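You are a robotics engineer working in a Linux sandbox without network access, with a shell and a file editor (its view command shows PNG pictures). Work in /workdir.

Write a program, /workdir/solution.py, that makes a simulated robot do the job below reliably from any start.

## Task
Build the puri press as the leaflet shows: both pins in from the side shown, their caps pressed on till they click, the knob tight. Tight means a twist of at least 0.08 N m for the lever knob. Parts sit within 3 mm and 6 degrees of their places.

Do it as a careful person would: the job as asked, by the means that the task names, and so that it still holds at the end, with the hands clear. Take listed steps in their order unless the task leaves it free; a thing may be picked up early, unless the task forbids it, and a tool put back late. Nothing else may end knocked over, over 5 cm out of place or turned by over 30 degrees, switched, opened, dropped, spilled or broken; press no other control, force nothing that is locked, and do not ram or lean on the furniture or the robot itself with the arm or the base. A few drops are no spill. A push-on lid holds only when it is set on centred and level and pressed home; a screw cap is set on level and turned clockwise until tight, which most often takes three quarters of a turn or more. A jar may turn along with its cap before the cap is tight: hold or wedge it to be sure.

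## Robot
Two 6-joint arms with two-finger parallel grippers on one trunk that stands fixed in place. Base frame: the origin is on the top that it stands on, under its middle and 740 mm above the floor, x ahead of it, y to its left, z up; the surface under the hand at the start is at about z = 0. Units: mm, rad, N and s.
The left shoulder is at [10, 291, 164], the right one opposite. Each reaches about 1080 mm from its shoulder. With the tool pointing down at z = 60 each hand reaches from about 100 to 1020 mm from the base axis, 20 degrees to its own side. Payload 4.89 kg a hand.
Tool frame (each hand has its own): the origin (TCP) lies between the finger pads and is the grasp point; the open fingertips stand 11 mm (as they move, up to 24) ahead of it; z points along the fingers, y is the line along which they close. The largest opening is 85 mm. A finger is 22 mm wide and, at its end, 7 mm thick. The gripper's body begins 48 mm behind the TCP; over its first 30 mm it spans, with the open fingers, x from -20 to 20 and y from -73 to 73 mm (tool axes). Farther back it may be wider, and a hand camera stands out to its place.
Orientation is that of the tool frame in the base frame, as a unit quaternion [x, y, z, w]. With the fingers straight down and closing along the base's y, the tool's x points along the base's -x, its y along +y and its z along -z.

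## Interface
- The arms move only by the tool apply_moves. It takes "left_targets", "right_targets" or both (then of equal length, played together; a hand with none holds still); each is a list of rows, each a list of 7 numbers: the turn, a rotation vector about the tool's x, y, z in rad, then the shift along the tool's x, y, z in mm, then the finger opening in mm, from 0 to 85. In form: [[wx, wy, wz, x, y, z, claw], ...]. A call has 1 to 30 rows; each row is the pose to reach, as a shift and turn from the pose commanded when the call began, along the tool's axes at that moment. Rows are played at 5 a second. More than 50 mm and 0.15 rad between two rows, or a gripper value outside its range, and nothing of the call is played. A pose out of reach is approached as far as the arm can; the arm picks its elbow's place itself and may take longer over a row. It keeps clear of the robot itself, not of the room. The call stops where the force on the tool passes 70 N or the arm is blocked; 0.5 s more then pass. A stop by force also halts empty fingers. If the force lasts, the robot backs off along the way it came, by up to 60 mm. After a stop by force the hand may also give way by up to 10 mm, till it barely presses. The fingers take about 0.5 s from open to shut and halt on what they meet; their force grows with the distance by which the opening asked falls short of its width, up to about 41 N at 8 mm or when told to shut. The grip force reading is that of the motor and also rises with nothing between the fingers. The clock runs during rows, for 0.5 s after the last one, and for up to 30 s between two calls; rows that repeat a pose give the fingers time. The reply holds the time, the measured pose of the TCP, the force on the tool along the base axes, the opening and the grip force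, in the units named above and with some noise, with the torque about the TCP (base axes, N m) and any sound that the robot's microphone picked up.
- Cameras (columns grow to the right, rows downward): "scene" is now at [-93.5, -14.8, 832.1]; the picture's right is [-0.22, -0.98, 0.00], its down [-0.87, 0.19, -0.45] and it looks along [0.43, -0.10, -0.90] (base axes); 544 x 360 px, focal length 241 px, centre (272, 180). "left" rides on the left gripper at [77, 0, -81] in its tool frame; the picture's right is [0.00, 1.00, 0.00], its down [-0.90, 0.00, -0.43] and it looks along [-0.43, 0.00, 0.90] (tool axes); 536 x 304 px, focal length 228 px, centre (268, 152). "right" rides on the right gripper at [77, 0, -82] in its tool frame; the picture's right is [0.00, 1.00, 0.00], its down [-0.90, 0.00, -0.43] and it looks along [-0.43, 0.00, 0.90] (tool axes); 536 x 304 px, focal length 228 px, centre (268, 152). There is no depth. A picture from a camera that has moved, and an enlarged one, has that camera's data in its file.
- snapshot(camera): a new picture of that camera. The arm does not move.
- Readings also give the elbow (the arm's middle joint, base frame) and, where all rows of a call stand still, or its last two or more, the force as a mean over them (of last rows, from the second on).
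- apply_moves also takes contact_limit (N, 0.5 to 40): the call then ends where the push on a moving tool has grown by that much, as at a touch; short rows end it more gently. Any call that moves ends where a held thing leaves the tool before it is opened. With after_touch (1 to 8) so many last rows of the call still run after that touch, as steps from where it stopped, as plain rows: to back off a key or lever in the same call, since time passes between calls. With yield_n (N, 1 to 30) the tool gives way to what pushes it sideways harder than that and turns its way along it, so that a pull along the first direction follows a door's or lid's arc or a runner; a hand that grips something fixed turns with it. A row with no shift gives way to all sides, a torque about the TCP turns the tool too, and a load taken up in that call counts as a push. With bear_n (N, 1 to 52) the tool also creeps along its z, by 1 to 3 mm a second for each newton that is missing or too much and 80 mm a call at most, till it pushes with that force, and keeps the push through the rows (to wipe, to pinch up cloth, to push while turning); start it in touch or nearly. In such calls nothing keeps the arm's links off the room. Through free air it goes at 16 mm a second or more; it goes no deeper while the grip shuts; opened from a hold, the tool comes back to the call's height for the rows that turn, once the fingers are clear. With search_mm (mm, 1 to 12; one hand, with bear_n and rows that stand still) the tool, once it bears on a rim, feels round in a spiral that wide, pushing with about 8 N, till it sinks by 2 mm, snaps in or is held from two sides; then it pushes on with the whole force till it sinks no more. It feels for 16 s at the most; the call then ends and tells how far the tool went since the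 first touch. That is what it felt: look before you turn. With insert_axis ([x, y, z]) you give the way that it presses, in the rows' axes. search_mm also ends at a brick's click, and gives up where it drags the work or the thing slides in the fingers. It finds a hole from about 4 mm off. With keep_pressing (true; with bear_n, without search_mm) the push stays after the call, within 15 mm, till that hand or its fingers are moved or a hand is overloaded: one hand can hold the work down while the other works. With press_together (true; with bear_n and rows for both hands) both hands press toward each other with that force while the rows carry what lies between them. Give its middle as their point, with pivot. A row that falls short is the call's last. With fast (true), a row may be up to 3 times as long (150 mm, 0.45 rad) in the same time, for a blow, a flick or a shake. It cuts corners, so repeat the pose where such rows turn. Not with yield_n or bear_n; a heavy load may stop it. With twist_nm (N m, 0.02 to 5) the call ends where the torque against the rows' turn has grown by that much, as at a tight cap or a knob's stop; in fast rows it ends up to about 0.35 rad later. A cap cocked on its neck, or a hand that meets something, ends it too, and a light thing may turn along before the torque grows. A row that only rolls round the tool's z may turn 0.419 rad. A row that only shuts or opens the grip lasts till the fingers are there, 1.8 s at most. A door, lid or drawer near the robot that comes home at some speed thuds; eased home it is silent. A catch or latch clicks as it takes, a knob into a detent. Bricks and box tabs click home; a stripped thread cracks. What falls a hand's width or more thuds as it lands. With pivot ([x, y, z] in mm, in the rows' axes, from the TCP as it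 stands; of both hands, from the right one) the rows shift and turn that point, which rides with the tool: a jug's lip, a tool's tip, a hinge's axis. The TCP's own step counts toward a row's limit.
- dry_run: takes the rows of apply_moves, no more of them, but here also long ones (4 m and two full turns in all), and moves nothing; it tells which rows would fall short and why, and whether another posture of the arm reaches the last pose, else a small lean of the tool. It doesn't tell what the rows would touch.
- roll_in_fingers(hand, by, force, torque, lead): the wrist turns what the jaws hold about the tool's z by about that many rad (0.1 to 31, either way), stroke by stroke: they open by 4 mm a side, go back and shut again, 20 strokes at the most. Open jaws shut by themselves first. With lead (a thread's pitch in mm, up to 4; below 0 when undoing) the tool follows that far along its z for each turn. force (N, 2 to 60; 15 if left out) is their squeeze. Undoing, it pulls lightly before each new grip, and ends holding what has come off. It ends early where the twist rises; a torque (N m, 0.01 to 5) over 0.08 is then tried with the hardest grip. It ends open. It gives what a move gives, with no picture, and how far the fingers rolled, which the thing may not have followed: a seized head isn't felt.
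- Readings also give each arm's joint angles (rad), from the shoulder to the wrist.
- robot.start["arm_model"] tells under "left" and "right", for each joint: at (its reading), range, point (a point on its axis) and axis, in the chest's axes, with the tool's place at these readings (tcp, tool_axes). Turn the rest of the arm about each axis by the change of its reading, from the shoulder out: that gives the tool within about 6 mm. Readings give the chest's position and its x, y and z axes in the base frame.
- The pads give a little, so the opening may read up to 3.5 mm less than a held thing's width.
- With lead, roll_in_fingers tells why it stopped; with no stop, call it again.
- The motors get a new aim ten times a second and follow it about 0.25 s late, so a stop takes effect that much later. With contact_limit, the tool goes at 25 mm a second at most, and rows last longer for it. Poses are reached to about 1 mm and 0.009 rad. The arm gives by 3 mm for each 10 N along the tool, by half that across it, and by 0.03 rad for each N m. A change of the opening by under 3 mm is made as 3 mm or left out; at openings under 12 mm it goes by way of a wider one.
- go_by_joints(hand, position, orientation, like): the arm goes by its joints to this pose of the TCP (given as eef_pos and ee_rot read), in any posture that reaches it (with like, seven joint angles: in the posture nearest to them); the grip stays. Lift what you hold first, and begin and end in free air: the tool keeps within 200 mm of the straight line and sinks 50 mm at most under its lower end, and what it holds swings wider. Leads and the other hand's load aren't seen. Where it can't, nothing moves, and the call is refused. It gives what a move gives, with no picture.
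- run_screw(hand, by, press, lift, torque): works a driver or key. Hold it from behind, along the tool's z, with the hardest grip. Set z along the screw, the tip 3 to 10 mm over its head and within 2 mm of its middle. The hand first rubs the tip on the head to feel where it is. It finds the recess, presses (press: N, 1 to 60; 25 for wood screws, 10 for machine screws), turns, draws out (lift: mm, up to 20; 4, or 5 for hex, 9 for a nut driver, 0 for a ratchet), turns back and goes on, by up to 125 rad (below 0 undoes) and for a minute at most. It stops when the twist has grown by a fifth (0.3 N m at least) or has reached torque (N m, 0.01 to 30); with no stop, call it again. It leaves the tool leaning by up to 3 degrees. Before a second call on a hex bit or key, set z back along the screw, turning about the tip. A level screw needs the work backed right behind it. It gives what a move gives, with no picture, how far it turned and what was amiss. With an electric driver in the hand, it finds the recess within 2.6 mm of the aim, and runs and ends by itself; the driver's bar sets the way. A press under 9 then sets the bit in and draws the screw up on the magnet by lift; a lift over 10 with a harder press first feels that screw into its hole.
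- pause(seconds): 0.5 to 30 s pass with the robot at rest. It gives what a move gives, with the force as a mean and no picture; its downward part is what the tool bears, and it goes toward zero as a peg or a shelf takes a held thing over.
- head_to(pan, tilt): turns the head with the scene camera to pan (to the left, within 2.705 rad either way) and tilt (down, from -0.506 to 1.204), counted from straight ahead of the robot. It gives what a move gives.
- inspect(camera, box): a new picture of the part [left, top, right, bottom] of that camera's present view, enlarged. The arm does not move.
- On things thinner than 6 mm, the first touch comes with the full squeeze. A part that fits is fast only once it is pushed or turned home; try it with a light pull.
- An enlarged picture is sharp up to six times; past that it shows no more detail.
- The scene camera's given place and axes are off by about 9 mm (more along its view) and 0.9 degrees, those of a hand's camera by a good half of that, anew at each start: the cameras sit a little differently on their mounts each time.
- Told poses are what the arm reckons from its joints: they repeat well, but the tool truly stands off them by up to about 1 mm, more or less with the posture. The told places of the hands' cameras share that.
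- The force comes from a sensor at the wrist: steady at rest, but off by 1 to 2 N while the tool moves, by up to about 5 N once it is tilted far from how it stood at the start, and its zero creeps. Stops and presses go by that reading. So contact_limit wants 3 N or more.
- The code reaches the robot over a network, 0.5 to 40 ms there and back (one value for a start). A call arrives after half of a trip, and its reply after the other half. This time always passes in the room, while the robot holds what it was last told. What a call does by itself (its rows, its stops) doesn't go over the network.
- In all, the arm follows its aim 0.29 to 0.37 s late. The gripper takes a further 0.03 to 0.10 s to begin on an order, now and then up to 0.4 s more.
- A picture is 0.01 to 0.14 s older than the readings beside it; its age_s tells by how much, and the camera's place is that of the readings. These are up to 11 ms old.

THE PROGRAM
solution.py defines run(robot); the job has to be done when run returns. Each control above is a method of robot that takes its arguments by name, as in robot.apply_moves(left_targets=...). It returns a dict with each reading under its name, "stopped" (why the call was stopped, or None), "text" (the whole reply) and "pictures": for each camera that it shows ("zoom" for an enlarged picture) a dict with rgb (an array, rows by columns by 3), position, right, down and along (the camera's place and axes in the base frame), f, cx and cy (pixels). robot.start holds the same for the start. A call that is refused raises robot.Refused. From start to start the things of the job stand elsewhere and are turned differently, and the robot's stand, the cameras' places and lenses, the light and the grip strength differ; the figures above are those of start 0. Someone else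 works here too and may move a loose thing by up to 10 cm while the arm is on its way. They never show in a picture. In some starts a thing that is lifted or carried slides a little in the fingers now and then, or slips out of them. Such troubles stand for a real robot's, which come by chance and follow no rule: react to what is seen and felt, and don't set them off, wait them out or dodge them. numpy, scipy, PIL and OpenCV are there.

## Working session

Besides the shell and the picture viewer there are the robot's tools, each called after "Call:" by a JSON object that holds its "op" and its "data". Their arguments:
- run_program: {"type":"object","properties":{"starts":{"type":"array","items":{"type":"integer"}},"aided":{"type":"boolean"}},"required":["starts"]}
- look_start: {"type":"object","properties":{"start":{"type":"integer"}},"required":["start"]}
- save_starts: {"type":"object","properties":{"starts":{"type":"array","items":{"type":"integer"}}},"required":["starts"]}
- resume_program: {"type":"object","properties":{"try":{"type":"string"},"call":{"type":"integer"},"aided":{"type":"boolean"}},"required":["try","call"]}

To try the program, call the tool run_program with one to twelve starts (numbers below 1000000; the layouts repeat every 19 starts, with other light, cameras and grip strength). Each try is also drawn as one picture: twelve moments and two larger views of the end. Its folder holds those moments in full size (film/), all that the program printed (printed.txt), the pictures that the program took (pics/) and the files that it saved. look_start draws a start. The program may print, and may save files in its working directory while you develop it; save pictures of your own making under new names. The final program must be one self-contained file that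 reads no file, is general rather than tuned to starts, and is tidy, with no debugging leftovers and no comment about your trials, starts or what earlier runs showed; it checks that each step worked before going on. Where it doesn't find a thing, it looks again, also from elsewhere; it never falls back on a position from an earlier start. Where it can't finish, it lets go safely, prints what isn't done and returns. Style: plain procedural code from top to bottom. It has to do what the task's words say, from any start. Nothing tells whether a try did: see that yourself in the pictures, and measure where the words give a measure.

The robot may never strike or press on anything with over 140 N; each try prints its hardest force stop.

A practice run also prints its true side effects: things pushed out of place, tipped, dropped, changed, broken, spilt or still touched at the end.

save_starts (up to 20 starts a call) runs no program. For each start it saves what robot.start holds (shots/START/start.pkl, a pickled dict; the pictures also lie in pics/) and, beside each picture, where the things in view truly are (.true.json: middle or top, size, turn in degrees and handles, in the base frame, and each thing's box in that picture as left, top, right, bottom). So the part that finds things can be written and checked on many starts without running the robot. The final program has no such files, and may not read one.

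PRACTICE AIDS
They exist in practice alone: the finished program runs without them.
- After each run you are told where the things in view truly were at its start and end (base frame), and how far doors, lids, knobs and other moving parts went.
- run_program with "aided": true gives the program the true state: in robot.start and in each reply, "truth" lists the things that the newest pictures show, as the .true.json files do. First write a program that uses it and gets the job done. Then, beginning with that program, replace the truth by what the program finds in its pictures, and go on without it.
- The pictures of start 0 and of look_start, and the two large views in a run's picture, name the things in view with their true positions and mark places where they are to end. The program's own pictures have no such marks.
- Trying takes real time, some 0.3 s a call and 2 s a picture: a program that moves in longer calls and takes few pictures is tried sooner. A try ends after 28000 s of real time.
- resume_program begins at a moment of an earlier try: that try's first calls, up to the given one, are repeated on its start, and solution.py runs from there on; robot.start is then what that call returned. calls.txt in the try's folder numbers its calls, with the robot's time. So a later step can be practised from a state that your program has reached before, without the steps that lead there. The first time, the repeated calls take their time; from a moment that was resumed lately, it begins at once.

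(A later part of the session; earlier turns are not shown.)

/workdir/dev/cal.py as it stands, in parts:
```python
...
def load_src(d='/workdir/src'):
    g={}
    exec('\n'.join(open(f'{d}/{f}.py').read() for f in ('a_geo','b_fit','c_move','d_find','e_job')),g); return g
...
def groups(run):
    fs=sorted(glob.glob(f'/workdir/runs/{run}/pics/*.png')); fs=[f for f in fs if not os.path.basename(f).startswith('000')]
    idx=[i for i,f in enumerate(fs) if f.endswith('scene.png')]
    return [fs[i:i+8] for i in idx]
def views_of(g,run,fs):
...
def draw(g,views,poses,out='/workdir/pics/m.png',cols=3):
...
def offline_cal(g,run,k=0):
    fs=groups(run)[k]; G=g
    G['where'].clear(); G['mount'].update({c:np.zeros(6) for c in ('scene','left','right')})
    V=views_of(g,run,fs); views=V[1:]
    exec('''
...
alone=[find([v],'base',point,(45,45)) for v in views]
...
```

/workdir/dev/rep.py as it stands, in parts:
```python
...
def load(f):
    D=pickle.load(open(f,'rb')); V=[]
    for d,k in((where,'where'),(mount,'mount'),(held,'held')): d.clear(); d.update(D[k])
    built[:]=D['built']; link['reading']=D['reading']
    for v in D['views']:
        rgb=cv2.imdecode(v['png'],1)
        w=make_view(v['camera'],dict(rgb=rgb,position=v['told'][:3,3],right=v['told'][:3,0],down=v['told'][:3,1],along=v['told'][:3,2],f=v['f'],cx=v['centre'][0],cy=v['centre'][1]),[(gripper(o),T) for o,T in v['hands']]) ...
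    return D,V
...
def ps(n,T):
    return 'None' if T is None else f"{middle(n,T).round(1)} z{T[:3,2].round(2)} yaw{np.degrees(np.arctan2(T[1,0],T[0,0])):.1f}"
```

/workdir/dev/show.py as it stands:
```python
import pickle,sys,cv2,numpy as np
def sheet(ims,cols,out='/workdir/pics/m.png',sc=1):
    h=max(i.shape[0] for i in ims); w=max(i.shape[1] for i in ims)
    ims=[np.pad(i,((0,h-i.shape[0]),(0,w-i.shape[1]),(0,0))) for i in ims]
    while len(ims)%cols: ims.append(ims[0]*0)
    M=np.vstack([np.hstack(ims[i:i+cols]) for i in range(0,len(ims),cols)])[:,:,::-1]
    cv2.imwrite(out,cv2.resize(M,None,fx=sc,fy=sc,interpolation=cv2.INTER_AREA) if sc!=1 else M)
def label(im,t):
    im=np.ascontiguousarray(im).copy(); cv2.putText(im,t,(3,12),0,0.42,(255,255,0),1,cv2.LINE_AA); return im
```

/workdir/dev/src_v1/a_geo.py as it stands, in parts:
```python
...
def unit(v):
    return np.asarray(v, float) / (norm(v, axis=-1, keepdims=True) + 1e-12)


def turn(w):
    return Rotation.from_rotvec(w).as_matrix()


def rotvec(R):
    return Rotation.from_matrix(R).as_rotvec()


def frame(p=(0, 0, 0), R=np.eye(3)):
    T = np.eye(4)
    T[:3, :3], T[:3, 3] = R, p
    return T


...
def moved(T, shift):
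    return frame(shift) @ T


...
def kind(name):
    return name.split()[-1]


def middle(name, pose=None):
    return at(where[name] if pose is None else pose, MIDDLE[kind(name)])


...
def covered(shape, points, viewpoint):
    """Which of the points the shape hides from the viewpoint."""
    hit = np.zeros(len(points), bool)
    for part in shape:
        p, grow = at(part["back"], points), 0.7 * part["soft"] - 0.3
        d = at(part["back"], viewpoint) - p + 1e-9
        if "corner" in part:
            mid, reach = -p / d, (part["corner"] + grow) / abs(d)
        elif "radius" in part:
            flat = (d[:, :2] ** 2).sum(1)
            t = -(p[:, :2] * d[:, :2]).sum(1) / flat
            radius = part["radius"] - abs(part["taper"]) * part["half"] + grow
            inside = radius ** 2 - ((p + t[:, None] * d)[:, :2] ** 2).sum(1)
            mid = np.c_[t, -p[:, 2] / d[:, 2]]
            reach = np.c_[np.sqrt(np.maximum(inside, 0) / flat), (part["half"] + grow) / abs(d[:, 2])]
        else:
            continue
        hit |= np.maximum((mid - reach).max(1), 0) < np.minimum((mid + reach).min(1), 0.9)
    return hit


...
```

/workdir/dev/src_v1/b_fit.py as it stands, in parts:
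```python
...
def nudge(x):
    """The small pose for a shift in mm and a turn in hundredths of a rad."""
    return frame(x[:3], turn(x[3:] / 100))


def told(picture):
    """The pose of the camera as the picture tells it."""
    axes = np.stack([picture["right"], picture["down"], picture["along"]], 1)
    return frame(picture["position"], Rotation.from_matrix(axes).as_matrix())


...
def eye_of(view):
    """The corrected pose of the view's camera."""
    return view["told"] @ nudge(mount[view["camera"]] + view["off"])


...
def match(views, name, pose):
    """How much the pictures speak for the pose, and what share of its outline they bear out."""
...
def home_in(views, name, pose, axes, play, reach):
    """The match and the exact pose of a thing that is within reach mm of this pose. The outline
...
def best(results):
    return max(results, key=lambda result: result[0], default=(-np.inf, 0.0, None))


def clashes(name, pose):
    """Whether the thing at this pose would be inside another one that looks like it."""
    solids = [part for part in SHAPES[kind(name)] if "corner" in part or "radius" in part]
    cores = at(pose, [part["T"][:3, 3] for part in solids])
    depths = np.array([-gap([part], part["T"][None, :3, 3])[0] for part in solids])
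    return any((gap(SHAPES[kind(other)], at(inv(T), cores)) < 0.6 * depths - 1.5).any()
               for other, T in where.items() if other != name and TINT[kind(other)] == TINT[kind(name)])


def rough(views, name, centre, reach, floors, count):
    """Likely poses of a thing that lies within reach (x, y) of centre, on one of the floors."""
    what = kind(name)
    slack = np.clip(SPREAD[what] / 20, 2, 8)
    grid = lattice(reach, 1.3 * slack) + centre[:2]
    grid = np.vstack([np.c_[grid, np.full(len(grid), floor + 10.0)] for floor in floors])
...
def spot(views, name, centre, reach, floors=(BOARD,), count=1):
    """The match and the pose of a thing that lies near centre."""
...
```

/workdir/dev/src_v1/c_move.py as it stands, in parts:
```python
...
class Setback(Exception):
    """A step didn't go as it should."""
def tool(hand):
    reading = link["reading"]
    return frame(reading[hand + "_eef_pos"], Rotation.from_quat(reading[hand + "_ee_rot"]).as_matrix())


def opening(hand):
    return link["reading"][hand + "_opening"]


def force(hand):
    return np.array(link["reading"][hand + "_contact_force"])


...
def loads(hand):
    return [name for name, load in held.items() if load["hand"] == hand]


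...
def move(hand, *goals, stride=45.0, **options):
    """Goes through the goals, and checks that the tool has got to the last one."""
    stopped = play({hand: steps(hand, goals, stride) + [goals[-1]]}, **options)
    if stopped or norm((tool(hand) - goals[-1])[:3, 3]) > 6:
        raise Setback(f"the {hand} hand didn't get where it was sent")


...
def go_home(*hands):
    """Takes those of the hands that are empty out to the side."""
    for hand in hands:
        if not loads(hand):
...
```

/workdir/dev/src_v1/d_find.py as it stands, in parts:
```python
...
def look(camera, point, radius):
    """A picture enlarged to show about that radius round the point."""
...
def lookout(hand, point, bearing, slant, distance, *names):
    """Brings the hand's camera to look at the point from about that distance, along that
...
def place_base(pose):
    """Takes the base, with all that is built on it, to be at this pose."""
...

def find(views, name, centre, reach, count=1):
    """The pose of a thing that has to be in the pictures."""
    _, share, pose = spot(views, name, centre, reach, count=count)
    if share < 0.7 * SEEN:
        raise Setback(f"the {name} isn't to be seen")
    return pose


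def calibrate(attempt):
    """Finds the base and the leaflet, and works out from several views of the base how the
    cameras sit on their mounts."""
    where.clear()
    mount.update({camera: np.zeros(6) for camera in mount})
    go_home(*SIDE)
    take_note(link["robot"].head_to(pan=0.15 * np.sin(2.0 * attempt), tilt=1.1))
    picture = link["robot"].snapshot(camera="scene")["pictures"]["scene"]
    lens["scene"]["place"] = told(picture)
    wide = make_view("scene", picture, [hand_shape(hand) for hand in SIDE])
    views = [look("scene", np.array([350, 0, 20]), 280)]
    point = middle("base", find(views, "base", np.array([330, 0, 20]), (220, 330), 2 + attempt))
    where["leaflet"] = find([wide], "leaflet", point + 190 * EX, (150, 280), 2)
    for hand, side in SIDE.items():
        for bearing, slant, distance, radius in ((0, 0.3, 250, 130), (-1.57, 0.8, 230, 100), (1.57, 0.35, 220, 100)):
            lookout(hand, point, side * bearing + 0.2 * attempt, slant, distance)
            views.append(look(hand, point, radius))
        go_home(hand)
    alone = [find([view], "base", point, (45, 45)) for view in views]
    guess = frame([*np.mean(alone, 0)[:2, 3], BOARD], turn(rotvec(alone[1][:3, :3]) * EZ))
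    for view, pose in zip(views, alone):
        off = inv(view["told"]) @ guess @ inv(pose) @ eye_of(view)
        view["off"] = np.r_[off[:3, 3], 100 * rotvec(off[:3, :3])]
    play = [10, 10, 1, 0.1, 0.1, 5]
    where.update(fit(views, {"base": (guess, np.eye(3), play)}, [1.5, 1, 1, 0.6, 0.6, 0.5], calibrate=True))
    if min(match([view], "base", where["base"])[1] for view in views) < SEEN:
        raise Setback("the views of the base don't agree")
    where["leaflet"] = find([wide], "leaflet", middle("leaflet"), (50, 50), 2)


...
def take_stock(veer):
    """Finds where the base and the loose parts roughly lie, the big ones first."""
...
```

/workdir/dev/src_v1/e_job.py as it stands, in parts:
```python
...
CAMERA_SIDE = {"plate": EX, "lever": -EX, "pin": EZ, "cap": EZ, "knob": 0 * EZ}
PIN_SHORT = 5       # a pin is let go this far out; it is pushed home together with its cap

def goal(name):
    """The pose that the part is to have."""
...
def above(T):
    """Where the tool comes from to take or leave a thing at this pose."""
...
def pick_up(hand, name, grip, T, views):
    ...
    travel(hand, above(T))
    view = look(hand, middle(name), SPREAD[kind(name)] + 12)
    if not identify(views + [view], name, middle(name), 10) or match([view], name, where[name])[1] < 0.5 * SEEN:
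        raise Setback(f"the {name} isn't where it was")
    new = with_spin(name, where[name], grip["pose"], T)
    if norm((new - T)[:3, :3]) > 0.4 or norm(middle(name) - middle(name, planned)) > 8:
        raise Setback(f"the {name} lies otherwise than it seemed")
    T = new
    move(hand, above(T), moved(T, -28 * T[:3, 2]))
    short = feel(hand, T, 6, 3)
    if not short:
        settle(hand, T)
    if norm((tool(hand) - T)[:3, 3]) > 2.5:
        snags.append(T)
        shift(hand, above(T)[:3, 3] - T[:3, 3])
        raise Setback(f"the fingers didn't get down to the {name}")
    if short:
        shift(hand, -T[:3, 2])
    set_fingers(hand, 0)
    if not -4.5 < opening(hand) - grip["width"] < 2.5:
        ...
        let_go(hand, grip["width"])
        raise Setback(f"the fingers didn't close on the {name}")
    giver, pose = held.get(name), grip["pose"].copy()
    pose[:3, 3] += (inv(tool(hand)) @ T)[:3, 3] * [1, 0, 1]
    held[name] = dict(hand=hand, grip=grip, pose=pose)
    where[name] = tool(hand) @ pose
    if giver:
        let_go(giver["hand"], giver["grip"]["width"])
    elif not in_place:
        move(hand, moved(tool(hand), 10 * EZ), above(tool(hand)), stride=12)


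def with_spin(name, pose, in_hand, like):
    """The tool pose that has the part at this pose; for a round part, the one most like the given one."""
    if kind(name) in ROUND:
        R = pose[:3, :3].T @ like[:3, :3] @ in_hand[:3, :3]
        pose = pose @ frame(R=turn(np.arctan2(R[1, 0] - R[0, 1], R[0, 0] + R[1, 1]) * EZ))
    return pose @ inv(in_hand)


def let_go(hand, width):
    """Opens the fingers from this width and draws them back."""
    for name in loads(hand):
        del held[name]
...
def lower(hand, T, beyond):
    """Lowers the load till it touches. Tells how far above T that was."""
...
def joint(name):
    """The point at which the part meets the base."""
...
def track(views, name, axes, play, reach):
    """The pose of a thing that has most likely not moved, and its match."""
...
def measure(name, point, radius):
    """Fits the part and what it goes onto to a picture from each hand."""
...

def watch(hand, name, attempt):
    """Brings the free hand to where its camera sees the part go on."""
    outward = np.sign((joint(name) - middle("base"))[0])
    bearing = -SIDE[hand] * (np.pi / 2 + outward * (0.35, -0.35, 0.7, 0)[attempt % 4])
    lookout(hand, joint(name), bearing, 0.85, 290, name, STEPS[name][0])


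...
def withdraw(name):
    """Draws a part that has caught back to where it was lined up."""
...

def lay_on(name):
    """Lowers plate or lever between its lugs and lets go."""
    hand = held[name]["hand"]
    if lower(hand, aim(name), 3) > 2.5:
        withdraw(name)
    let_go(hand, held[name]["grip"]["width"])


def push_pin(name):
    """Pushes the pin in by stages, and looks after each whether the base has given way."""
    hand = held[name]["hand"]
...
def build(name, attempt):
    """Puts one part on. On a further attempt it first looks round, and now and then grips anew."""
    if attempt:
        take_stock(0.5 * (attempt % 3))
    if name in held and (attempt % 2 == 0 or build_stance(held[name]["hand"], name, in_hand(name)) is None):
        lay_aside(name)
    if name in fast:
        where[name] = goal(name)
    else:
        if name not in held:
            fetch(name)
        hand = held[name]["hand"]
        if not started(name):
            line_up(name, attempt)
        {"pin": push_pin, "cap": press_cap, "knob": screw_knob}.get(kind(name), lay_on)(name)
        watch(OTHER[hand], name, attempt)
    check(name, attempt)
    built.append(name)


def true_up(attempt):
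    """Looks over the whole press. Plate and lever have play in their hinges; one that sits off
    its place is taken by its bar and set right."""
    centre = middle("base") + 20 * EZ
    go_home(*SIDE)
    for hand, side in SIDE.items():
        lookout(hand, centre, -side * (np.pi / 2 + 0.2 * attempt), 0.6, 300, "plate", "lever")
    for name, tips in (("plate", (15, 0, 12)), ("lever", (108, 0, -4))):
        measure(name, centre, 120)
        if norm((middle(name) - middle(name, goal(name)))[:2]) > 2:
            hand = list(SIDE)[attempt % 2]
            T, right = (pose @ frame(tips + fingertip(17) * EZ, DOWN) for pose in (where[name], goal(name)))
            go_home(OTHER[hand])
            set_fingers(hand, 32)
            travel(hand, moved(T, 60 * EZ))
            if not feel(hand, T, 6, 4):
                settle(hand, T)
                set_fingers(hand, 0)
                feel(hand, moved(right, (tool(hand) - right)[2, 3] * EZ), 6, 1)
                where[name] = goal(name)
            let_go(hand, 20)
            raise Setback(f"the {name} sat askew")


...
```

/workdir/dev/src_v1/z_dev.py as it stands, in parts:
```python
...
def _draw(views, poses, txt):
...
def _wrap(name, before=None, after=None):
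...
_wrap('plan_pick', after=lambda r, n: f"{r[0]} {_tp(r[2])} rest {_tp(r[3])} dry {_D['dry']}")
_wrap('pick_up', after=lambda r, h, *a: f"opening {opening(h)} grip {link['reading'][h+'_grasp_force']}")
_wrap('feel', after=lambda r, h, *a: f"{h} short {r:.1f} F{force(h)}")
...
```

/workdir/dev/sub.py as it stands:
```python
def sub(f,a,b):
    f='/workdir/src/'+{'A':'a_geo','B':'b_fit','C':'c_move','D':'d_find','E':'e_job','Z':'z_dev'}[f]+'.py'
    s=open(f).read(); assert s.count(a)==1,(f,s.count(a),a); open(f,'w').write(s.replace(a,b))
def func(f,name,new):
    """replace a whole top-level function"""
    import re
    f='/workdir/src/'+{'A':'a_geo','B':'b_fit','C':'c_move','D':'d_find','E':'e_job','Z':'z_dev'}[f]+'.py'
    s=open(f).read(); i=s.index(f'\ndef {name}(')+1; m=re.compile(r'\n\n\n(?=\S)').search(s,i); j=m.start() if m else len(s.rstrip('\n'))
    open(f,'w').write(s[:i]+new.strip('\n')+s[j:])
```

```bash
cd /workdir && grep -h -A3 '<pick_up' runs/04[12]*/log.txt | head -0; grep -h '<take_note' runs/04[12]*/log.txt | cut -c1-200 | sed -n 1,12p; cd dev && python - <<'E'
from sub import *
# calibration
sub('D','''def calibrate(attempt):''','''def sight(view, point):
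    """The base as one picture shows it; the camera may be well nearer or farther than told."""
    pose, ray = find([view], "base", point, (45, 45)), unit(point - view["told"][:3, 3])
    return best(home_in([view], "base", moved(pose, farther * ray), np.eye(3), [8, 8, 8, 1, 1, 10], 5)
                for farther in range(-18, 19, 6))[2]


def calibrate(attempt):''')
sub('D','''alone = [find([view], "base", point, (45, 45)) for view in views]''','''alone = [sight(view, point) for view in views]''')
# leaflet
func('B','clashes','''
def clashes(name, pose):
    """Whether the thing at this pose would be inside another one that looks like it, or a mere
    drawing or margin on the leaflet."""
    if name in STEPS:
        behind, aside, _ = at(inv(where["leaflet"] @ SHAPES["leaflet"][0]["T"]), middle(name, pose))
        if behind > -6 and abs(aside) < 220:
            return True
    solids = [part for part in SHAPES[kind(name)] if "corner" in part or "radius" in part]
    cores = at(pose, [part["T"][:3, 3] for part in solids])
    depths = np.array([-gap([part], part["T"][None, :3, 3])[0] for part in solids])
    return any((gap(SHAPES[kind(other)], at(inv(T), cores)) < 0.6 * depths - 1.5).any()
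               for other, T in where.items() if other != name and TINT[kind(other)] == TINT[kind(name)])
''')
E
cat > t3b.py <<'E'
from cal import *
import time
g=load_src(); globals().update(g)
rng=np.random.default_rng(int(sys.argv[1]))
for run in sys.argv[2:]:
    fs=groups(run)[0]
    for trial in range(2):
        where.clear(); mount.update({c:np.zeros(6) for c in ('scene','left','right')})
        V=views_of(g,run,fs); views=V[1:]
        if trial:
            for c in SIDE:
                want=np.r_[rng.normal(0,5,2),rng.choice([-24,24]),rng.normal(0,1,3)]
                for v in views:
                    if v['camera']==c: v['told']=v['told']@nudge(m0[c])@inv(nudge(want))
                print('   want',c,want)
        t=time.time()
        point=middle('base',find(views[:1],'base',np.array([330,0,20]),(220,330),2))
        try: alone=[sight(v,point) for v in views]
        except Setback as e: print(run,trial,e); continue
        guess=frame([*np.mean(alone,0)[:2,3],BOARD],turn(rotvec(alone[1][:3,:3])*EZ))
        for view,pose in zip(views,alone):
            off=inv(view['told'])@guess@inv(pose)@eye_of(view); view['off']=np.r_[off[:3,3],100*rotvec(off[:3,:3])]
        where.update(fit(views,{'base':(guess,np.eye(3),[10,10,1,.1,.1,5])},[1.5,1,1,.6,.6,.5],calibrate=True))
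        print(run,trial,where['base'][:3,3],mount['left'],mount['right'],np.array([match([v],'base',where['base'])[1] for v in views]),'off %.2f'%np.abs([v['off'][:3] for v in views]).max(),round(time.time()-t),flush=True)
        if not trial: m0=dict(mount)
E
export OMP_NUM_THREADS=1 OPENBLAS_NUM_THREADS=1
(python t3b.py 1 043_start310008 043_start310001 043_start310002 043_start310003 043_start310004 > a.txt &  python t3b.py 2 043_start310006 043_start310005 043_start310007 043_start310009 043_start310010 > b.txt; wait); cat a.txt b.txt
```

```text
 198.7   595    <take_note stopped in row 20 (left hand): the force on the tool changed by as much as was asked; the commanded pose now l [] FL[-0.5  0.4 -2.3] FR[ 0.3 -0.8  0. ]
 334.5   781    <take_note stopped in row 13 (left hand): the force on the tool changed by as much as was asked; the commanded pose now l [] FL[0.4 0.5 1.1] FR[0.1 0.3 0.2]
 338.1   788    <take_note stopped in row 14 (right hand): the force on the tool changed by as much as was asked; the commanded pose now  [] FL[0.7 1.9 1.4] FR[ 0.4 -1.8  0.1]
 342.1   798    <take_note None ['heard: snap'] FL[-0.3 13.7  1.5] FR[  0.1 -13.3   2.3]
 404.2   886    <take_note stopped in row 20 (right hand): the force on the tool changed by as much as was asked; the commanded pose now  [] FL[1.1 0.  1. ] FR[ 0.1 -0.3 -0.7]
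 522.3  1060    <take_note stopped in row 13 (left hand): the force on the tool changed by as much as was asked; the commanded pose now l [] FL[1.  0.7 0.7] FR[ 0.3 -0.4 -0.3]
 525.9  1068    <take_note stopped in row 14 (right hand): the force on the tool changed by as much as was asked; the commanded pose now  [] FL[1.  1.9 0.8] FR[ 0.4 -1.3 -0.1]
 530.0  1079    <take_note None ['heard: snap'] FL[ 1.1 14.   2.8] FR[ -0.5 -14.3   2.7]
 599.9  1193    <take_note stopped in row 9 (right hand): the force on the tool changed by as much as was asked; the commanded pose now l [] FL[-0.2  0.4 -0.7] FR[0.6 0.1 0.8]
 765.9  1446    <take_note the twist at the wrist rose to the torque asked for [] FL[-0.4  0.  -0.6] FR[ 0.1 -0.1 -0.1]
 143.0   511    <take_note stopped in row 20 (left hand): the force on the tool changed by as much as was asked; the commanded pose now l [] FL[ 0.2 -0.1 -4.9] FR[0.6 0.  1. ]
 271.0   693    <take_note stopped in row 12 (left hand): the force on the tool changed by as much as was asked; the commanded pose now l [] FL[ 0.5 -0.3 -0.7] FR[-0.2  0.6  1.2]
043_start310008 0 [282.99   0.67  10.34] [ 1.55 -3.38  0.24  0.1  -0.42  0.09] [ -3.31   4.74 -17.66   0.02   0.71   0.1 ] [0.84 0.74 0.71 0.71 0.78 0.73 0.66] off 0.60 14
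   want left [  1.73   4.11 -24.    -1.3    0.91   0.45]
   want right [ -2.68   2.91 -24.     0.36   0.29   0.03]
043_start310008 1 the base isn't to be seen
043_start310001 0 [331.19 -49.23  11.35] [ 1.4   1.14  7.71 -0.84 -0.01 -0.19] [-4.02  4.27 -4.29  0.58  0.23  0.91] [0.79 0.79 0.69 0.66 0.73 0.68 0.66] off 0.47 13
   want left [  2.73  -3.68 -24.    -0.48   0.6    0.04]
   want right [-1.46 -3.91 24.   -0.26  0.01 -0.28]
043_start310001 1 the base isn't to be seen
043_start310002 0 [331.77  -0.61  12.37] [ 2.02 -3.05 -0.24  0.92  0.07 -0.76] [ 1.01 -5.01 -2.45 -1.13  0.46 -0.11] [0.83 0.69 0.61 0.58 0.74 0.7  0.7 ] off 0.40 14
   want left [ 6.47  5.03 24.   -1.89 -0.17 -0.42]
   want right [ 1.07  1.09 24.    2.12 -1.11 -0.38]
043_start310002 1 [331.8   -0.62  12.9 ] [ 6.37  5.39 23.47 -1.84 -0.13 -0.49] [ 0.93  1.32 23.42  2.08 -1.04 -0.44] [0.83 0.69 0.61 0.58 0.74 0.7  0.7 ] off 0.34 14
043_start310003 0 [282.94   1.64  11.47] [ -0.63   0.32 -14.6   -0.19  -1.05   0.8 ] [-3.75 -0.68  7.82 -0.42  0.92  0.02] [0.76 0.71 0.75 0.73 0.67 0.66 0.7 ] off 0.35 14
   want left [ 10.21   3.23 -24.    -0.51  -1.65   0.17]
   want right [  0.55  -6.14 -24.    -0.68  -0.07  -0.94]
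043_start310003 1 the base isn't to be seen
043_start310004 0 [331.24 -49.66  11.73] [ 0.8   1.52 -9.39 -0.5   0.95 -0.16] [-1.53 -1.31  4.63  0.49 -0.07 -0.04] [0.75 0.74 0.73 0.72 0.64 0.6  0.54] off 0.21 14
   want left [-0.49  0.48 24.   -0.51  0.59  0.89]
   want right [ 1.6  -4.09 24.    0.73 -0.5   0.88]
043_start310004 1 the base isn't to be seen
043_start310006 0 [231.55  50.5   11.25] [-2.67 -2.58 16.48  0.46 -0.2   0.38] [ 4.04 -4.06 -4.42  0.17  0.54  0.42] [0.75 0.73 0.7  0.67 0.62 0.57 0.53] off 0.58 14
   want left [  0.95  -2.61 -24.    -2.44   1.8    1.14]
   want right [-1.63  3.87 24.    0.28 -0.55  0.98]
043_start310006 1 the base isn't to be seen
043_start310005 0 [282.55  -0.88  11.39] [ 1.18 -5.67 -3.76 -0.54 -0.33  0.25] [-3.1   3.39 -3.58  0.35  0.43 -0.17] [0.79 0.7  0.69 0.7  0.69 0.68 0.66] off 0.46 13
   want left [-1.55 -1.64 24.    0.45 -0.1   0.55]
   want right [-3.04  0.63 24.   -0.89  0.84  0.19]
043_start310005 1 the base isn't to be seen
043_start310007 0 [332.81 -99.92  12.18] [ 1.32 -0.94  6.72 -0.48 -0.17  0.35] [-3.39 -3.54  9.33 -0.25 -0.88  0.44] [0.64 0.74 0.69 0.72 0.66 0.67 0.65] off 0.32 14
   want left [ 1.65  2.05 24.    0.78  2.06 -1.64]
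   want right [ -8.65  -7.52 -24.     0.84   0.13   1.08]
043_start310007 1 [ 333.09 -274.32   12.47] [  -4.35 -128.37  -26.27   10.5     1.      2.31] [ 4.39  3.63  3.37 -0.52 -0.09 -1.15] [0.1  0.12 0.   0.18 0.05 0.   0.03] off 1.29 13
043_start310009 0 [331.24 -49.46  11.86] [ 1.44 -3.19 -4.13 -0.15 -0.2   0.44] [ -3.17   0.65 -10.41  -0.55  -0.78   0.09] [0.75 0.72 0.69 0.67 0.74 0.72 0.72] off 0.41 13
   want left [  3.61   1.05 -24.    -0.17   0.87  -1.13]
   want right [ -2.11   1.21 -24.     1.8   -0.76  -1.08]
043_start310009 1 the base isn't to be seen
043_start310010 0 [230.99 -50.84  12.02] [ 1.64  4.25 -8.04  0.77  0.2  -0.51] [ 0.8  -4.08  0.92 -0.36 -0.45 -0.54] [0.72 0.75 0.76 0.71 0.75 0.68 0.65] off 0.44 13
   want left [-2.82  4.85 24.    1.32 -1.87  1.13]
   want right [ 5.17 -7.09 24.    0.15  1.22  0.09]
043_start310010 1 the base isn't to be seen
```

```bash
cd /workdir/dev && python - <<'E'
from sub import *
s=open('/workdir/src/d_find.py').read()
i=s.index('def sight('); j=s.index('def calibrate(')
open('/workdir/src/d_find.py','w').write(s[:i]+s[j:])
func('D','find','''
def find(views, name, centre, reach, count=1):
    """The pose of a thing that has to be in the pictures. Till the cameras are calibrated it may
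    seem to lie well above or below the board."""
    floors = BOARD + np.array([0, -11, 11, -22, 22] if name == "base" else [0])
    _, share, pose = spot(views, name, centre, reach, floors, count)
    if share < 0.7 * SEEN:
        raise Setback(f"the {name} isn't to be seen")
    return pose
''')
sub('D','''alone = [sight(view, point) for view in views]''','''alone = [find([view], "base", point, (45, 45)) for view in views]''')
E
sed -i "s/alone=\[sight(v,point) for v in views\]/alone=[find([v],'base',point,(45,45)) for v in views]/; s/for c in SIDE:/for c in ('left','right','scene'):/; s/rng.choice(\[-24,24\]),rng.normal(0,1,3)\]/rng.choice([-24,24]),rng.normal(0,1,3)]*(1.7 if c=='scene' else 1)/" t3b.py
export OMP_NUM_THREADS=1 OPENBLAS_NUM_THREADS=1
(python t3b.py 1 043_start310008 043_start310001 043_start310002 043_start310003 043_start310004 > a.txt &  python t3b.py 2 043_start310006 043_start310005 043_start310007 043_start310009 043_start310010 > b.txt; wait); cat a.txt b.txt | grep -v scene
```

```text
043_start310008 0 [283.     0.67  10.34] [ 1.56 -3.39  0.25  0.1  -0.42  0.1 ] [ -3.3    4.77 -17.67   0.03   0.71   0.1 ] [0.84 0.74 0.71 0.71 0.78 0.73 0.66] off 0.60 9
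   want left [  1.73   4.11 -24.    -1.3    0.91   0.45]
   want right [ -2.68   2.91 -24.     0.36   0.29   0.03]
043_start310008 1 [282.99   0.68   9.58] [  1.78   3.74 -23.32  -1.28   0.88   0.43] [ -2.7    2.49 -23.34   0.36   0.3    0.03] [0.83 0.74 0.71 0.71 0.78 0.73 0.66] off 0.60 11
043_start310001 0 [331.2  -49.23  11.35] [ 1.39  1.14  7.71 -0.84 -0.   -0.2 ] [-4.01  4.25 -4.29  0.57  0.23  0.9 ] [0.79 0.79 0.69 0.66 0.73 0.68 0.66] off 0.47 7
   want left [-1.46 -3.91 24.   -0.26  0.01 -0.28]
   want right [ 6.47  5.03 24.   -1.89 -0.17 -0.42]
043_start310001 1 the base isn't to be seen
043_start310002 0 [331.78  -0.61  12.4 ] [ 2.02 -3.02 -0.26  0.92  0.07 -0.77] [ 1.01 -4.99 -2.48 -1.13  0.46 -0.11] [0.83 0.69 0.61 0.58 0.74 0.7  0.7 ] off 0.40 9
   want left [ 10.21   3.23 -24.    -0.51  -1.65   0.17]
   want right [  0.55  -6.14 -24.    -0.68  -0.07  -0.94]
043_start310002 1 [331.76  -0.63  12.28] [  9.74   3.15 -23.85  -0.5   -1.43  -0.07] [  0.15  -6.2  -23.83  -0.68   0.12  -1.18] [0.74 0.69 0.61 0.58 0.74 0.7  0.7 ] off 0.42 12
043_start310003 0 [282.94   1.65  11.47] [ -0.62   0.31 -14.6   -0.19  -1.05   0.79] [-3.77 -0.68  7.81 -0.42  0.92  0.01] [0.76 0.71 0.75 0.73 0.67 0.66 0.7 ] off 0.35 7
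   want left [ 1.6  -4.09 24.    0.73 -0.5   0.88]
   want right [-5.36  4.57 24.   -1.25 -0.31  0.05]
043_start310003 1 the base isn't to be seen
043_start310004 0 [331.25 -49.66  11.73] [ 0.79  1.52 -9.39 -0.5   0.95 -0.17] [-1.52 -1.33  4.65  0.49 -0.07 -0.05] [0.75 0.73 0.73 0.72 0.64 0.6  0.55] off 0.22 12
   want left [ 1.18  3.8  24.    0.25  1.22 -0.3 ]
   want right [-4.05  3.76 24.    0.25  0.9  -0.35]
043_start310004 1 [330.47 -49.49  13.27] [-64.96  -8.74 118.98  -3.69  -6.89  33.01] [-14.69   6.93  23.93   1.11   7.01 -11.13] [0.41 0.12 0.12 0.06 0.35 0.15 0.15] off 3.08 28
043_start310006 0 [231.55  50.5   11.25] [-2.67 -2.58 16.47  0.46 -0.2   0.38] [ 4.01 -4.05 -4.43  0.17  0.55  0.42] [0.74 0.73 0.7  0.67 0.62 0.57 0.52] off 0.58 13
   want left [  0.95  -2.61 -24.    -2.44   1.8    1.14]
   want right [-1.63  3.87 24.    0.28 -0.55  0.98]
043_start310006 1 [231.04  50.06  10.96] [  0.86  -2.91 -23.63  -2.41   1.75   1.22] [-0.94  2.4  23.76  0.16 -0.72  0.91] [0.75 0.73 0.7  0.67 0.62 0.57 0.18] off 1.27 16
043_start310005 0 [282.55  -0.88  11.38] [ 1.18 -5.68 -3.76 -0.54 -0.33  0.25] [-3.11  3.4  -3.59  0.36  0.43 -0.17] [0.79 0.7  0.69 0.7  0.69 0.68 0.66] off 0.47 6
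   want left [-3.04  0.63 24.   -0.89  0.84  0.19]
   want right [ 1.65  2.05 24.    0.78  2.06 -1.64]
043_start310005 1 the base isn't to be seen
043_start310007 0 [332.81 -99.92  12.19] [ 1.3  -0.92  6.71 -0.48 -0.16  0.35] [-3.41 -3.55  9.33 -0.25 -0.87  0.44] [0.64 0.74 0.69 0.72 0.66 0.67 0.65] off 0.32 7
   want left [  3.61   1.05 -24.    -0.17   0.87  -1.13]
   want right [ -2.11   1.21 -24.     1.8   -0.76  -1.08]
043_start310007 1 [332.75 -99.94  11.97] [  3.73   0.9  -23.71  -0.18   0.8   -1.06] [ -2.01   0.99 -23.72   1.76  -0.82  -1.  ] [0.64 0.74 0.69 0.72 0.66 0.67 0.65] off 0.33 10
043_start310009 0 [331.24 -49.45  11.86] [ 1.45 -3.17 -4.14 -0.14 -0.2   0.45] [ -3.15   0.66 -10.4   -0.54  -0.79   0.1 ] [0.75 0.72 0.69 0.67 0.74 0.72 0.72] off 0.41 7
   want left [ 5.17 -7.09 24.    0.15  1.22  0.09]
   want right [  5.    11.87 -24.    -0.28  -0.77   0.65]
043_start310009 1 the base isn't to be seen
043_start310010 0 [230.99 -50.84  12.02] [ 1.64  4.25 -8.04  0.77  0.2  -0.51] [ 0.81 -4.08  0.92 -0.36 -0.45 -0.54] [0.72 0.75 0.76 0.72 0.75 0.68 0.65] off 0.44 6
   want left [ -7.65 -12.17  24.     0.07   1.51  -0.01]
   want right [-3.71  2.39 24.   -0.08 -1.25 -0.89]
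043_start310010 1 the base isn't to be seen
```

```bash
cd /workdir/dev && cat > t4b.py <<'E'
from cal import *
g=load_src(); globals().update(g)
run='043_start310001'; fs=groups(run)[0]
views=offline_cal(g,run); m0=dict(mount); B=where['base'].copy(); where.clear()
mount.update({c:np.zeros(6) for c in m0})
V=views_of(g,run,fs)[1:]
for v in V[1:]:
    v['told']=v['told']@nudge(m0[v['camera']])@inv(nudge(np.array([-1.5,-4,24,0,0,0.])))
    seen=v['told']@inv(v['told']@nudge(np.array([-1.5,-4,24,0,0,0.])))@B
    print('seems',seen[:3,3])
    for fl in (12,23,34):
        ev,sh,p=spot([v],'base',middle('base',B),(45,45),[fl])
        print('   ',fl,round(ev),round(sh,2),p[:3,3],rotvec(p[:3,:3]))
E
OMP_NUM_THREADS=1 python t4b.py
```

```text
seems [325.4  -47.73  34.98]
    12 20 0.4 [330.99 -47.9   25.94] [-0.  0. -0.]
    23 151 0.79 [325.01 -47.67  34.84] [-0.  0. -0.]
    34 151 0.79 [325.01 -47.68  34.83] [-0.  0. -0.]
seems [332.68 -32.76  29.26]
    12 -16 0.33 [334.67 -37.91  23.95] [-0.01 -0.01  0.  ]
    23 231 0.69 [332.23 -32.68  29.37] [-0.  0. -0.]
    34 229 0.68 [332.24 -32.71  29.32] [-0.  0. -0.]
seems [329.8  -56.34  34.63]
    12 -56 0.26 [324.17 -55.17  21.33] [ 0.04 -0.02  3.11]
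    23 198 0.66 [329.46 -55.92  34.59] [ 0.  0. -0.]
    34 197 0.66 [329.44 -55.93  34.58] [ 0.  0. -0.]
seems [325.68 -47.67  35.05]Traceback (most recent call last):
  File "/workdir/dev/t4b.py", line 13, in <module>
    print('   ',fl,round(ev),round(sh,2),p[:3,3],rotvec(p[:3,:3]))
                   ~~~~~^^^^
OverflowError: cannot convert float infinity to integer
```

```bash
cd /workdir/dev && python - <<'E'
from sub import *
sub('A','''    """Which of the points the shape hides from the viewpoint."""
    hit = np.zeros(len(points), bool)''','''    """Which of the points the shape hides from the viewpoint. The camera's own housing doesn't count."""
    hit, housing = np.zeros(len(points), bool), 1 - 40 / (norm(points - viewpoint, axis=1) + 1e-9)''')
sub('A','''np.minimum((mid + reach).min(1), 0.9)''','''np.minimum((mid + reach).min(1), housing)''')
sub('D','''alone = [find([view], "base", point, (45, 45)) for view in views]''','''alone = [find([view], "base", point, (60, 60)) for view in views]''')
E
sed -i "s/point,(45,45)) for v in views\]/point,(60,60)) for v in views]/" t3b.py
export OMP_NUM_THREADS=1 OPENBLAS_NUM_THREADS=1
(python t3b.py 1 043_start310008 043_start310001 043_start310002 043_start310003 043_start310004 > a.txt &  python t3b.py 2 043_start310006 043_start310005 043_start310007 043_start310009 043_start310010 > b.txt; wait); cat a.txt b.txt | grep -v scene | grep -v '[0-9] 0 \['
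```

```text
   want left [  1.73   4.11 -24.    -1.3    0.91   0.45]
   want right [ -2.68   2.91 -24.     0.36   0.29   0.03]
043_start310008 1 [282.98   0.59   9.78] [  1.69   3.75 -22.65  -1.13   0.93   0.45] [ -2.71   2.58 -23.54   0.35   0.29   0.01] [0.83 0.6  0.71 0.71 0.78 0.73 0.66] off 1.69 11
   want left [-1.46 -3.91 24.   -0.26  0.01 -0.28]
   want right [ 6.47  5.03 24.   -1.89 -0.17 -0.42]
043_start310001 1 [331.18 -49.27  12.41] [-1.42 -3.29 23.06 -0.24 -0.01 -0.31] [ 6.31  5.69 23.02 -1.83 -0.12 -0.43] [0.78 0.79 0.68 0.66 0.73 0.68 0.66] off 0.57 14
   want left [ 10.21   3.23 -24.    -0.51  -1.65   0.17]
   want right [  0.55  -6.14 -24.    -0.68  -0.07  -0.94]
043_start310002 1 [331.76  -0.63  12.28] [  9.74   3.15 -23.85  -0.5   -1.43  -0.07] [  0.15  -6.2  -23.83  -0.68   0.12  -1.18] [0.74 0.69 0.61 0.58 0.74 0.7  0.7 ] off 0.42 14
   want left [ 1.6  -4.09 24.    0.73 -0.5   0.88]
   want right [-5.36  4.57 24.   -1.25 -0.31  0.05]
043_start310003 1 [283.18   1.56  11.89] [ 0.85 -3.77 23.49  0.72 -0.11  0.03] [-5.04  5.39 23.89 -1.05 -0.26 -0.9 ] [0.44 0.7  0.75 0.73 0.62 0.53 0.69] off 0.94 13
   want left [ 1.18  3.8  24.    0.25  1.22 -0.3 ]
   want right [-4.05  3.76 24.    0.25  0.9  -0.35]
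043_start310004 1 [331.26 -49.7   11.82] [ 1.53  3.83 23.84  0.24  1.05 -0.05] [-3.69  3.79 23.86  0.25  0.71 -0.1 ] [0.75 0.73 0.73 0.72 0.64 0.6  0.54] off 0.37 22
   want left [  0.95  -2.61 -24.    -2.44   1.8    1.14]
   want right [-1.63  3.87 24.    0.28 -0.55  0.98]
043_start310006 1 [231.49  50.47  11.66] [  0.79  -2.35 -24.2   -2.4    1.86   1.01] [-1.84  4.03 23.57  0.28 -0.44  0.86] [0.74 0.73 0.7  0.67 0.62 0.57 0.52] off 0.56 16
   want left [-3.04  0.63 24.   -0.89  0.84  0.19]
   want right [ 1.65  2.05 24.    0.78  2.06 -1.64]
043_start310005 1 [282.56  -0.89  11.92] [-2.9   0.91 23.47 -0.89  0.78  0.24] [ 1.77  2.33 23.48  0.77  1.99 -1.58] [0.67 0.7  0.69 0.7  0.69 0.68 0.65] off 0.45 17
   want left [  3.61   1.05 -24.    -0.17   0.87  -1.13]
   want right [ -2.11   1.21 -24.     1.8   -0.76  -1.08]
043_start310007 1 [332.75 -99.94  11.96] [  3.72   0.89 -23.7   -0.18   0.8   -1.06] [ -2.02   0.99 -23.72   1.76  -0.82  -1.01] [0.64 0.74 0.69 0.72 0.66 0.67 0.65] off 0.33 12
   want left [ 5.17 -7.09 24.    0.15  1.22  0.09]
   want right [  5.    11.87 -24.    -0.28  -0.77   0.65]
043_start310009 1 [331.23 -49.45  12.47] [ 5.36 -6.75 23.42  0.15  1.12  0.16] [  5.06  12.12 -24.44  -0.3   -0.82   0.73] [0.69 0.72 0.69 0.67 0.74 0.71 0.72] off 0.45 15
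   want left [ -7.65 -12.17  24.     0.07   1.51  -0.01]
   want right [-3.71  2.39 24.   -0.08 -1.25 -0.89]
043_start310010 1 [231.04 -50.8   12.34] [ -7.4  -11.85  23.62   0.11   1.41   0.05] [-3.58  2.49 23.67 -0.1  -1.3  -0.81] [0.63 0.75 0.76 0.72 0.75 0.68 0.65] off 0.45 13
```

```bash
cd /workdir/dev && python - <<'E'
from sub import *
sub('D','''    if min(match([view], "base", where["base"])[1] for view in views) < SEEN:
''','''    if any(match([view], "base", where["base"])[1] < SEEN or abs(view["off"]).max() > 1 + 0.4 * attempt
           for view in views):
''')
sub('E','''def watch(hand, name, attempt):''','''def survey(attempt):
    """Fits the base anew to pictures of the whole of it, from the empty hands on both sides."""
    centre, hands = middle("base") + 20 * EZ, [hand for hand in SIDE if not loads(hand)]
    go_home(*hands)
    for hand in hands:
        lookout(hand, centre, -SIDE[hand] * (np.pi / 2 + 0.2 * (attempt % 4)), 0.6, 300, "base", "plate", "lever")
    pose, share = track([look(hand, centre, 110) for hand in hands], "base", np.eye(3), [3, 3, 0.5, 0.1, 0.1, 3], 12)
    if share > SEEN:
        place_base(pose)


def watch(hand, name, attempt):''')
func('E','lay_on','''
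def lay_on(name):
    """Lowers plate or lever between its lugs, and lets go once its eye is seen to be down."""
    hand, tip = held[name]["hand"], at(inv(goal(name)), joint(name))
    short = lower(hand, aim(name), 3)
    measure(name, joint(name), 60)
    if short > 2.5 or (at(where[name], tip) - joint(name))[2] > 5:
        withdraw(name)
    let_go(hand, held[name]["grip"]["width"])
''')
sub('E','''        take_stock(0.5 * (attempt % 3))
    if name in held and''','''        take_stock(0.5 * (attempt % 3))
    if attempt or (built and kind(built[-1]) == "cap"):     # pressing a cap on may turn the base
        survey(attempt)
    if name in held and''')
sub('E','''    centre = middle("base") + 20 * EZ
    go_home(*SIDE)
    for hand, side in SIDE.items():
        lookout(hand, centre, -side * (np.pi / 2 + 0.2 * attempt), 0.6, 300, "plate", "lever")
    for name, tips in (("plate", (15, 0, 12)), ("lever", (108, 0, -4))):
        measure(name, centre, 120)
''','''    survey(attempt)
    for name, tips in (("plate", (15, 0, 12)), ("lever", (108, 0, -4))):
        measure(name, middle("base") + 20 * EZ, 120)
''')
# weigh
sub('E','''    T = new
    move(hand, above(T), moved(T, -28 * T[:3, 2]))
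''','''    T = new
    move(hand, above(T), moved(T, -28 * T[:3, 2]))
    empty = force(hand)
''')
sub('E','''    elif not in_place:
        move(hand, moved(tool(hand), 10 * EZ), above(tool(hand)), stride=12)
''','''    elif not in_place:
        lift(hand, name, empty)


def lift(hand, name, empty):
    """Lifts a gripped part, unless it is so heavy that the fingers must have its rest as well."""
    T, width = tool(hand), held[name]["grip"]["width"]
    move(hand, moved(T, 5 * EZ))
    if (empty - force(hand))[2] > WEIGHT.get(name, 0) + 6:
        snags.append(T)
        move(hand, T)
        let_go(hand, width)
        raise Setback(f"the {name} doesn't come free")
    move(hand, moved(T, 20 * EZ), above(moved(T, 10 * EZ)), stride=12)
''')
sub('E','''PIN_SHORT = 5 ''','''WEIGHT = {"plate": 5, "lever": 1.5}     # N; the other parts weigh next to nothing
PIN_SHORT = 5 ''')
sub('Z','''f"opening {opening(h)} grip {link['reading'][h+'_grasp_force']}")''','''f"opening {opening(h)} grip {link['reading'][h+'_grasp_force']} F{force(h)}")
_wrap('lift', before=lambda h, n, e: f"{n} empty {e} now {force(h)}")
_wrap('survey', after=lambda r, a: f"base {where['base'][:3,3]} {np.degrees(rotvec(where['base'][:3,:3])[2]):.2f} sh {np.array([match([v],'base',where['base'])[1] for v in _D['keep'][-2:]])} " + _draw(_D['keep'][-2:], {'base': where['base']}, 'survey'))''')
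E
grep -n "above(tool(hand))" /workdir/src/*.py; cat rep.py | head -60
```

```text
/workdir/src/e_job.py:242:    move(hand, above(tool(hand)), stride=15)
import sys,time,pickle,glob; sys.path.insert(0,'/workdir/dev')
from show import sheet,label
exec(''.join(open(f).read() for f in sorted(glob.glob('/workdir/src/[a-e]_*.py'))))
np.set_printoptions(precision=2,suppress=True,linewidth=160)
def load(f):
    D=pickle.load(open(f,'rb')); V=[]
    for d,k in((where,'where'),(mount,'mount'),(held,'held')): d.clear(); d.update(D[k])
    built[:]=D['built']; link['reading']=D['reading']
    for v in D['views']:
        rgb=cv2.imdecode(v['png'],1)
        w=make_view(v['camera'],dict(rgb=rgb,position=v['told'][:3,3],right=v['told'][:3,0],down=v['told'][:3,1],along=v['told'][:3,2],f=v['f'],cx=v['centre'][0],cy=v['centre'][1]),[(gripper(o),T) for o,T in v['hands']]); w['raw']=rgb; V.append(w)
    return D,V
def draw(view,poses,txt='',sc=1):
    im=cv2.resize(view['raw'],None,fx=sc,fy=sc,interpolation=cv2.INTER_CUBIC)
    for n,T in poses.items():
        P,uv,ac,rim=traced(view,n,T); fr=unhidden(view,n,at(T,P))
        for p,k in zip(uv[fr],rim[fr]): cv2.circle(im,(int(p[0]*sc*16-8),int(p[1]*sc*16-8)),10,(0,255,0) if k else (255,0,255),-1,cv2.LINE_AA,4)
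    return label(im,txt)
def ps(n,T):
    return 'None' if T is None else f"{middle(n,T).round(1)} z{T[:3,2].round(2)} yaw{np.degrees(np.arctan2(T[1,0],T[0,0])):.1f}"
```

```bash
cd /workdir/dev && python - <<'E'
from sub import *
sub('E','''move(hand, moved(T, 20 * EZ), above(moved(T, 10 * EZ)), stride=12)''','''move(hand, moved(T, 10 * EZ), above(T), stride=12)''')
E
cat > t5b.py <<'E'
exec(open('/workdir/dev/rep.py').read())
import cal
for n in (0,22,24):
    D,V=load(f'/workdir/runs/044_start310007/s{n:03d}.pkl'); where.pop('lever',None)
    t=time.time()
    guesses,slack=rough(V,'lever',middle('base')+40*EX,WORK_PLACE,[BOARD],2)
    print([middle('lever',p).round() for p in guesses])
    ev,sh,p=spot(V,'lever',middle('base')+40*EX,WORK_PLACE,(BOARD,),count=2)
    print(n,ev,sh,ps('lever',p),time.time()-t)
    if n==0: cv2.imwrite('/workdir/pics/m.png',np.hstack([cv2.resize(draw(v,{'lever':p}),(640,380)) for v in V])[:,:,::-1])
E
OMP_NUM_THREADS=1 python t5b.py
```

```text
[array([478.,  -2.,  25.]), array([486.,   6.,  24.]), array([501., -77.,  26.]), array([478.,  -2.,  24.]), array([486.,   6.,  26.]), array([501., -77.,  24.]), array([501., -70.,  24.]), array([501., -77.,  25.])]
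0 43.735790789547416 0.41498631618060533 [491.7   1.6  12.2] z[ 0.02 -0.01  1.  ] yaw-76.4 23.789647579193115
[array([ 509., -169.,   24.]), array([ 501., -146.,   24.]), array([ 297., -380.,   26.]), array([501., -71.,  26.]), array([ 509., -169.,   25.]), array([ 501., -161.,   24.]), array([ 297., -380.,   25.]), array([494., -71.,  24.])]
22 192.89327927793167 0.612439835752288 [ 292.3 -385.    20.1] z[-0.    0.06  1.  ] yaw3.7 29.277844667434692
[array([ 501., -161.,   26.]), array([501., -71.,  26.]), array([ 297., -380.,   24.]), array([ 297., -380.,   25.]), array([ 501., -199.,   24.]), array([ 509., -199.,   25.]), array([ 501., -169.,   24.]), array([501., -71.,  24.])]
24 132.0094409679958 0.5657017009280977 [ 291.5 -384.1   21.8] z[ 0.01 -0.02  1.  ] yaw3.8 29.34495782852173
```

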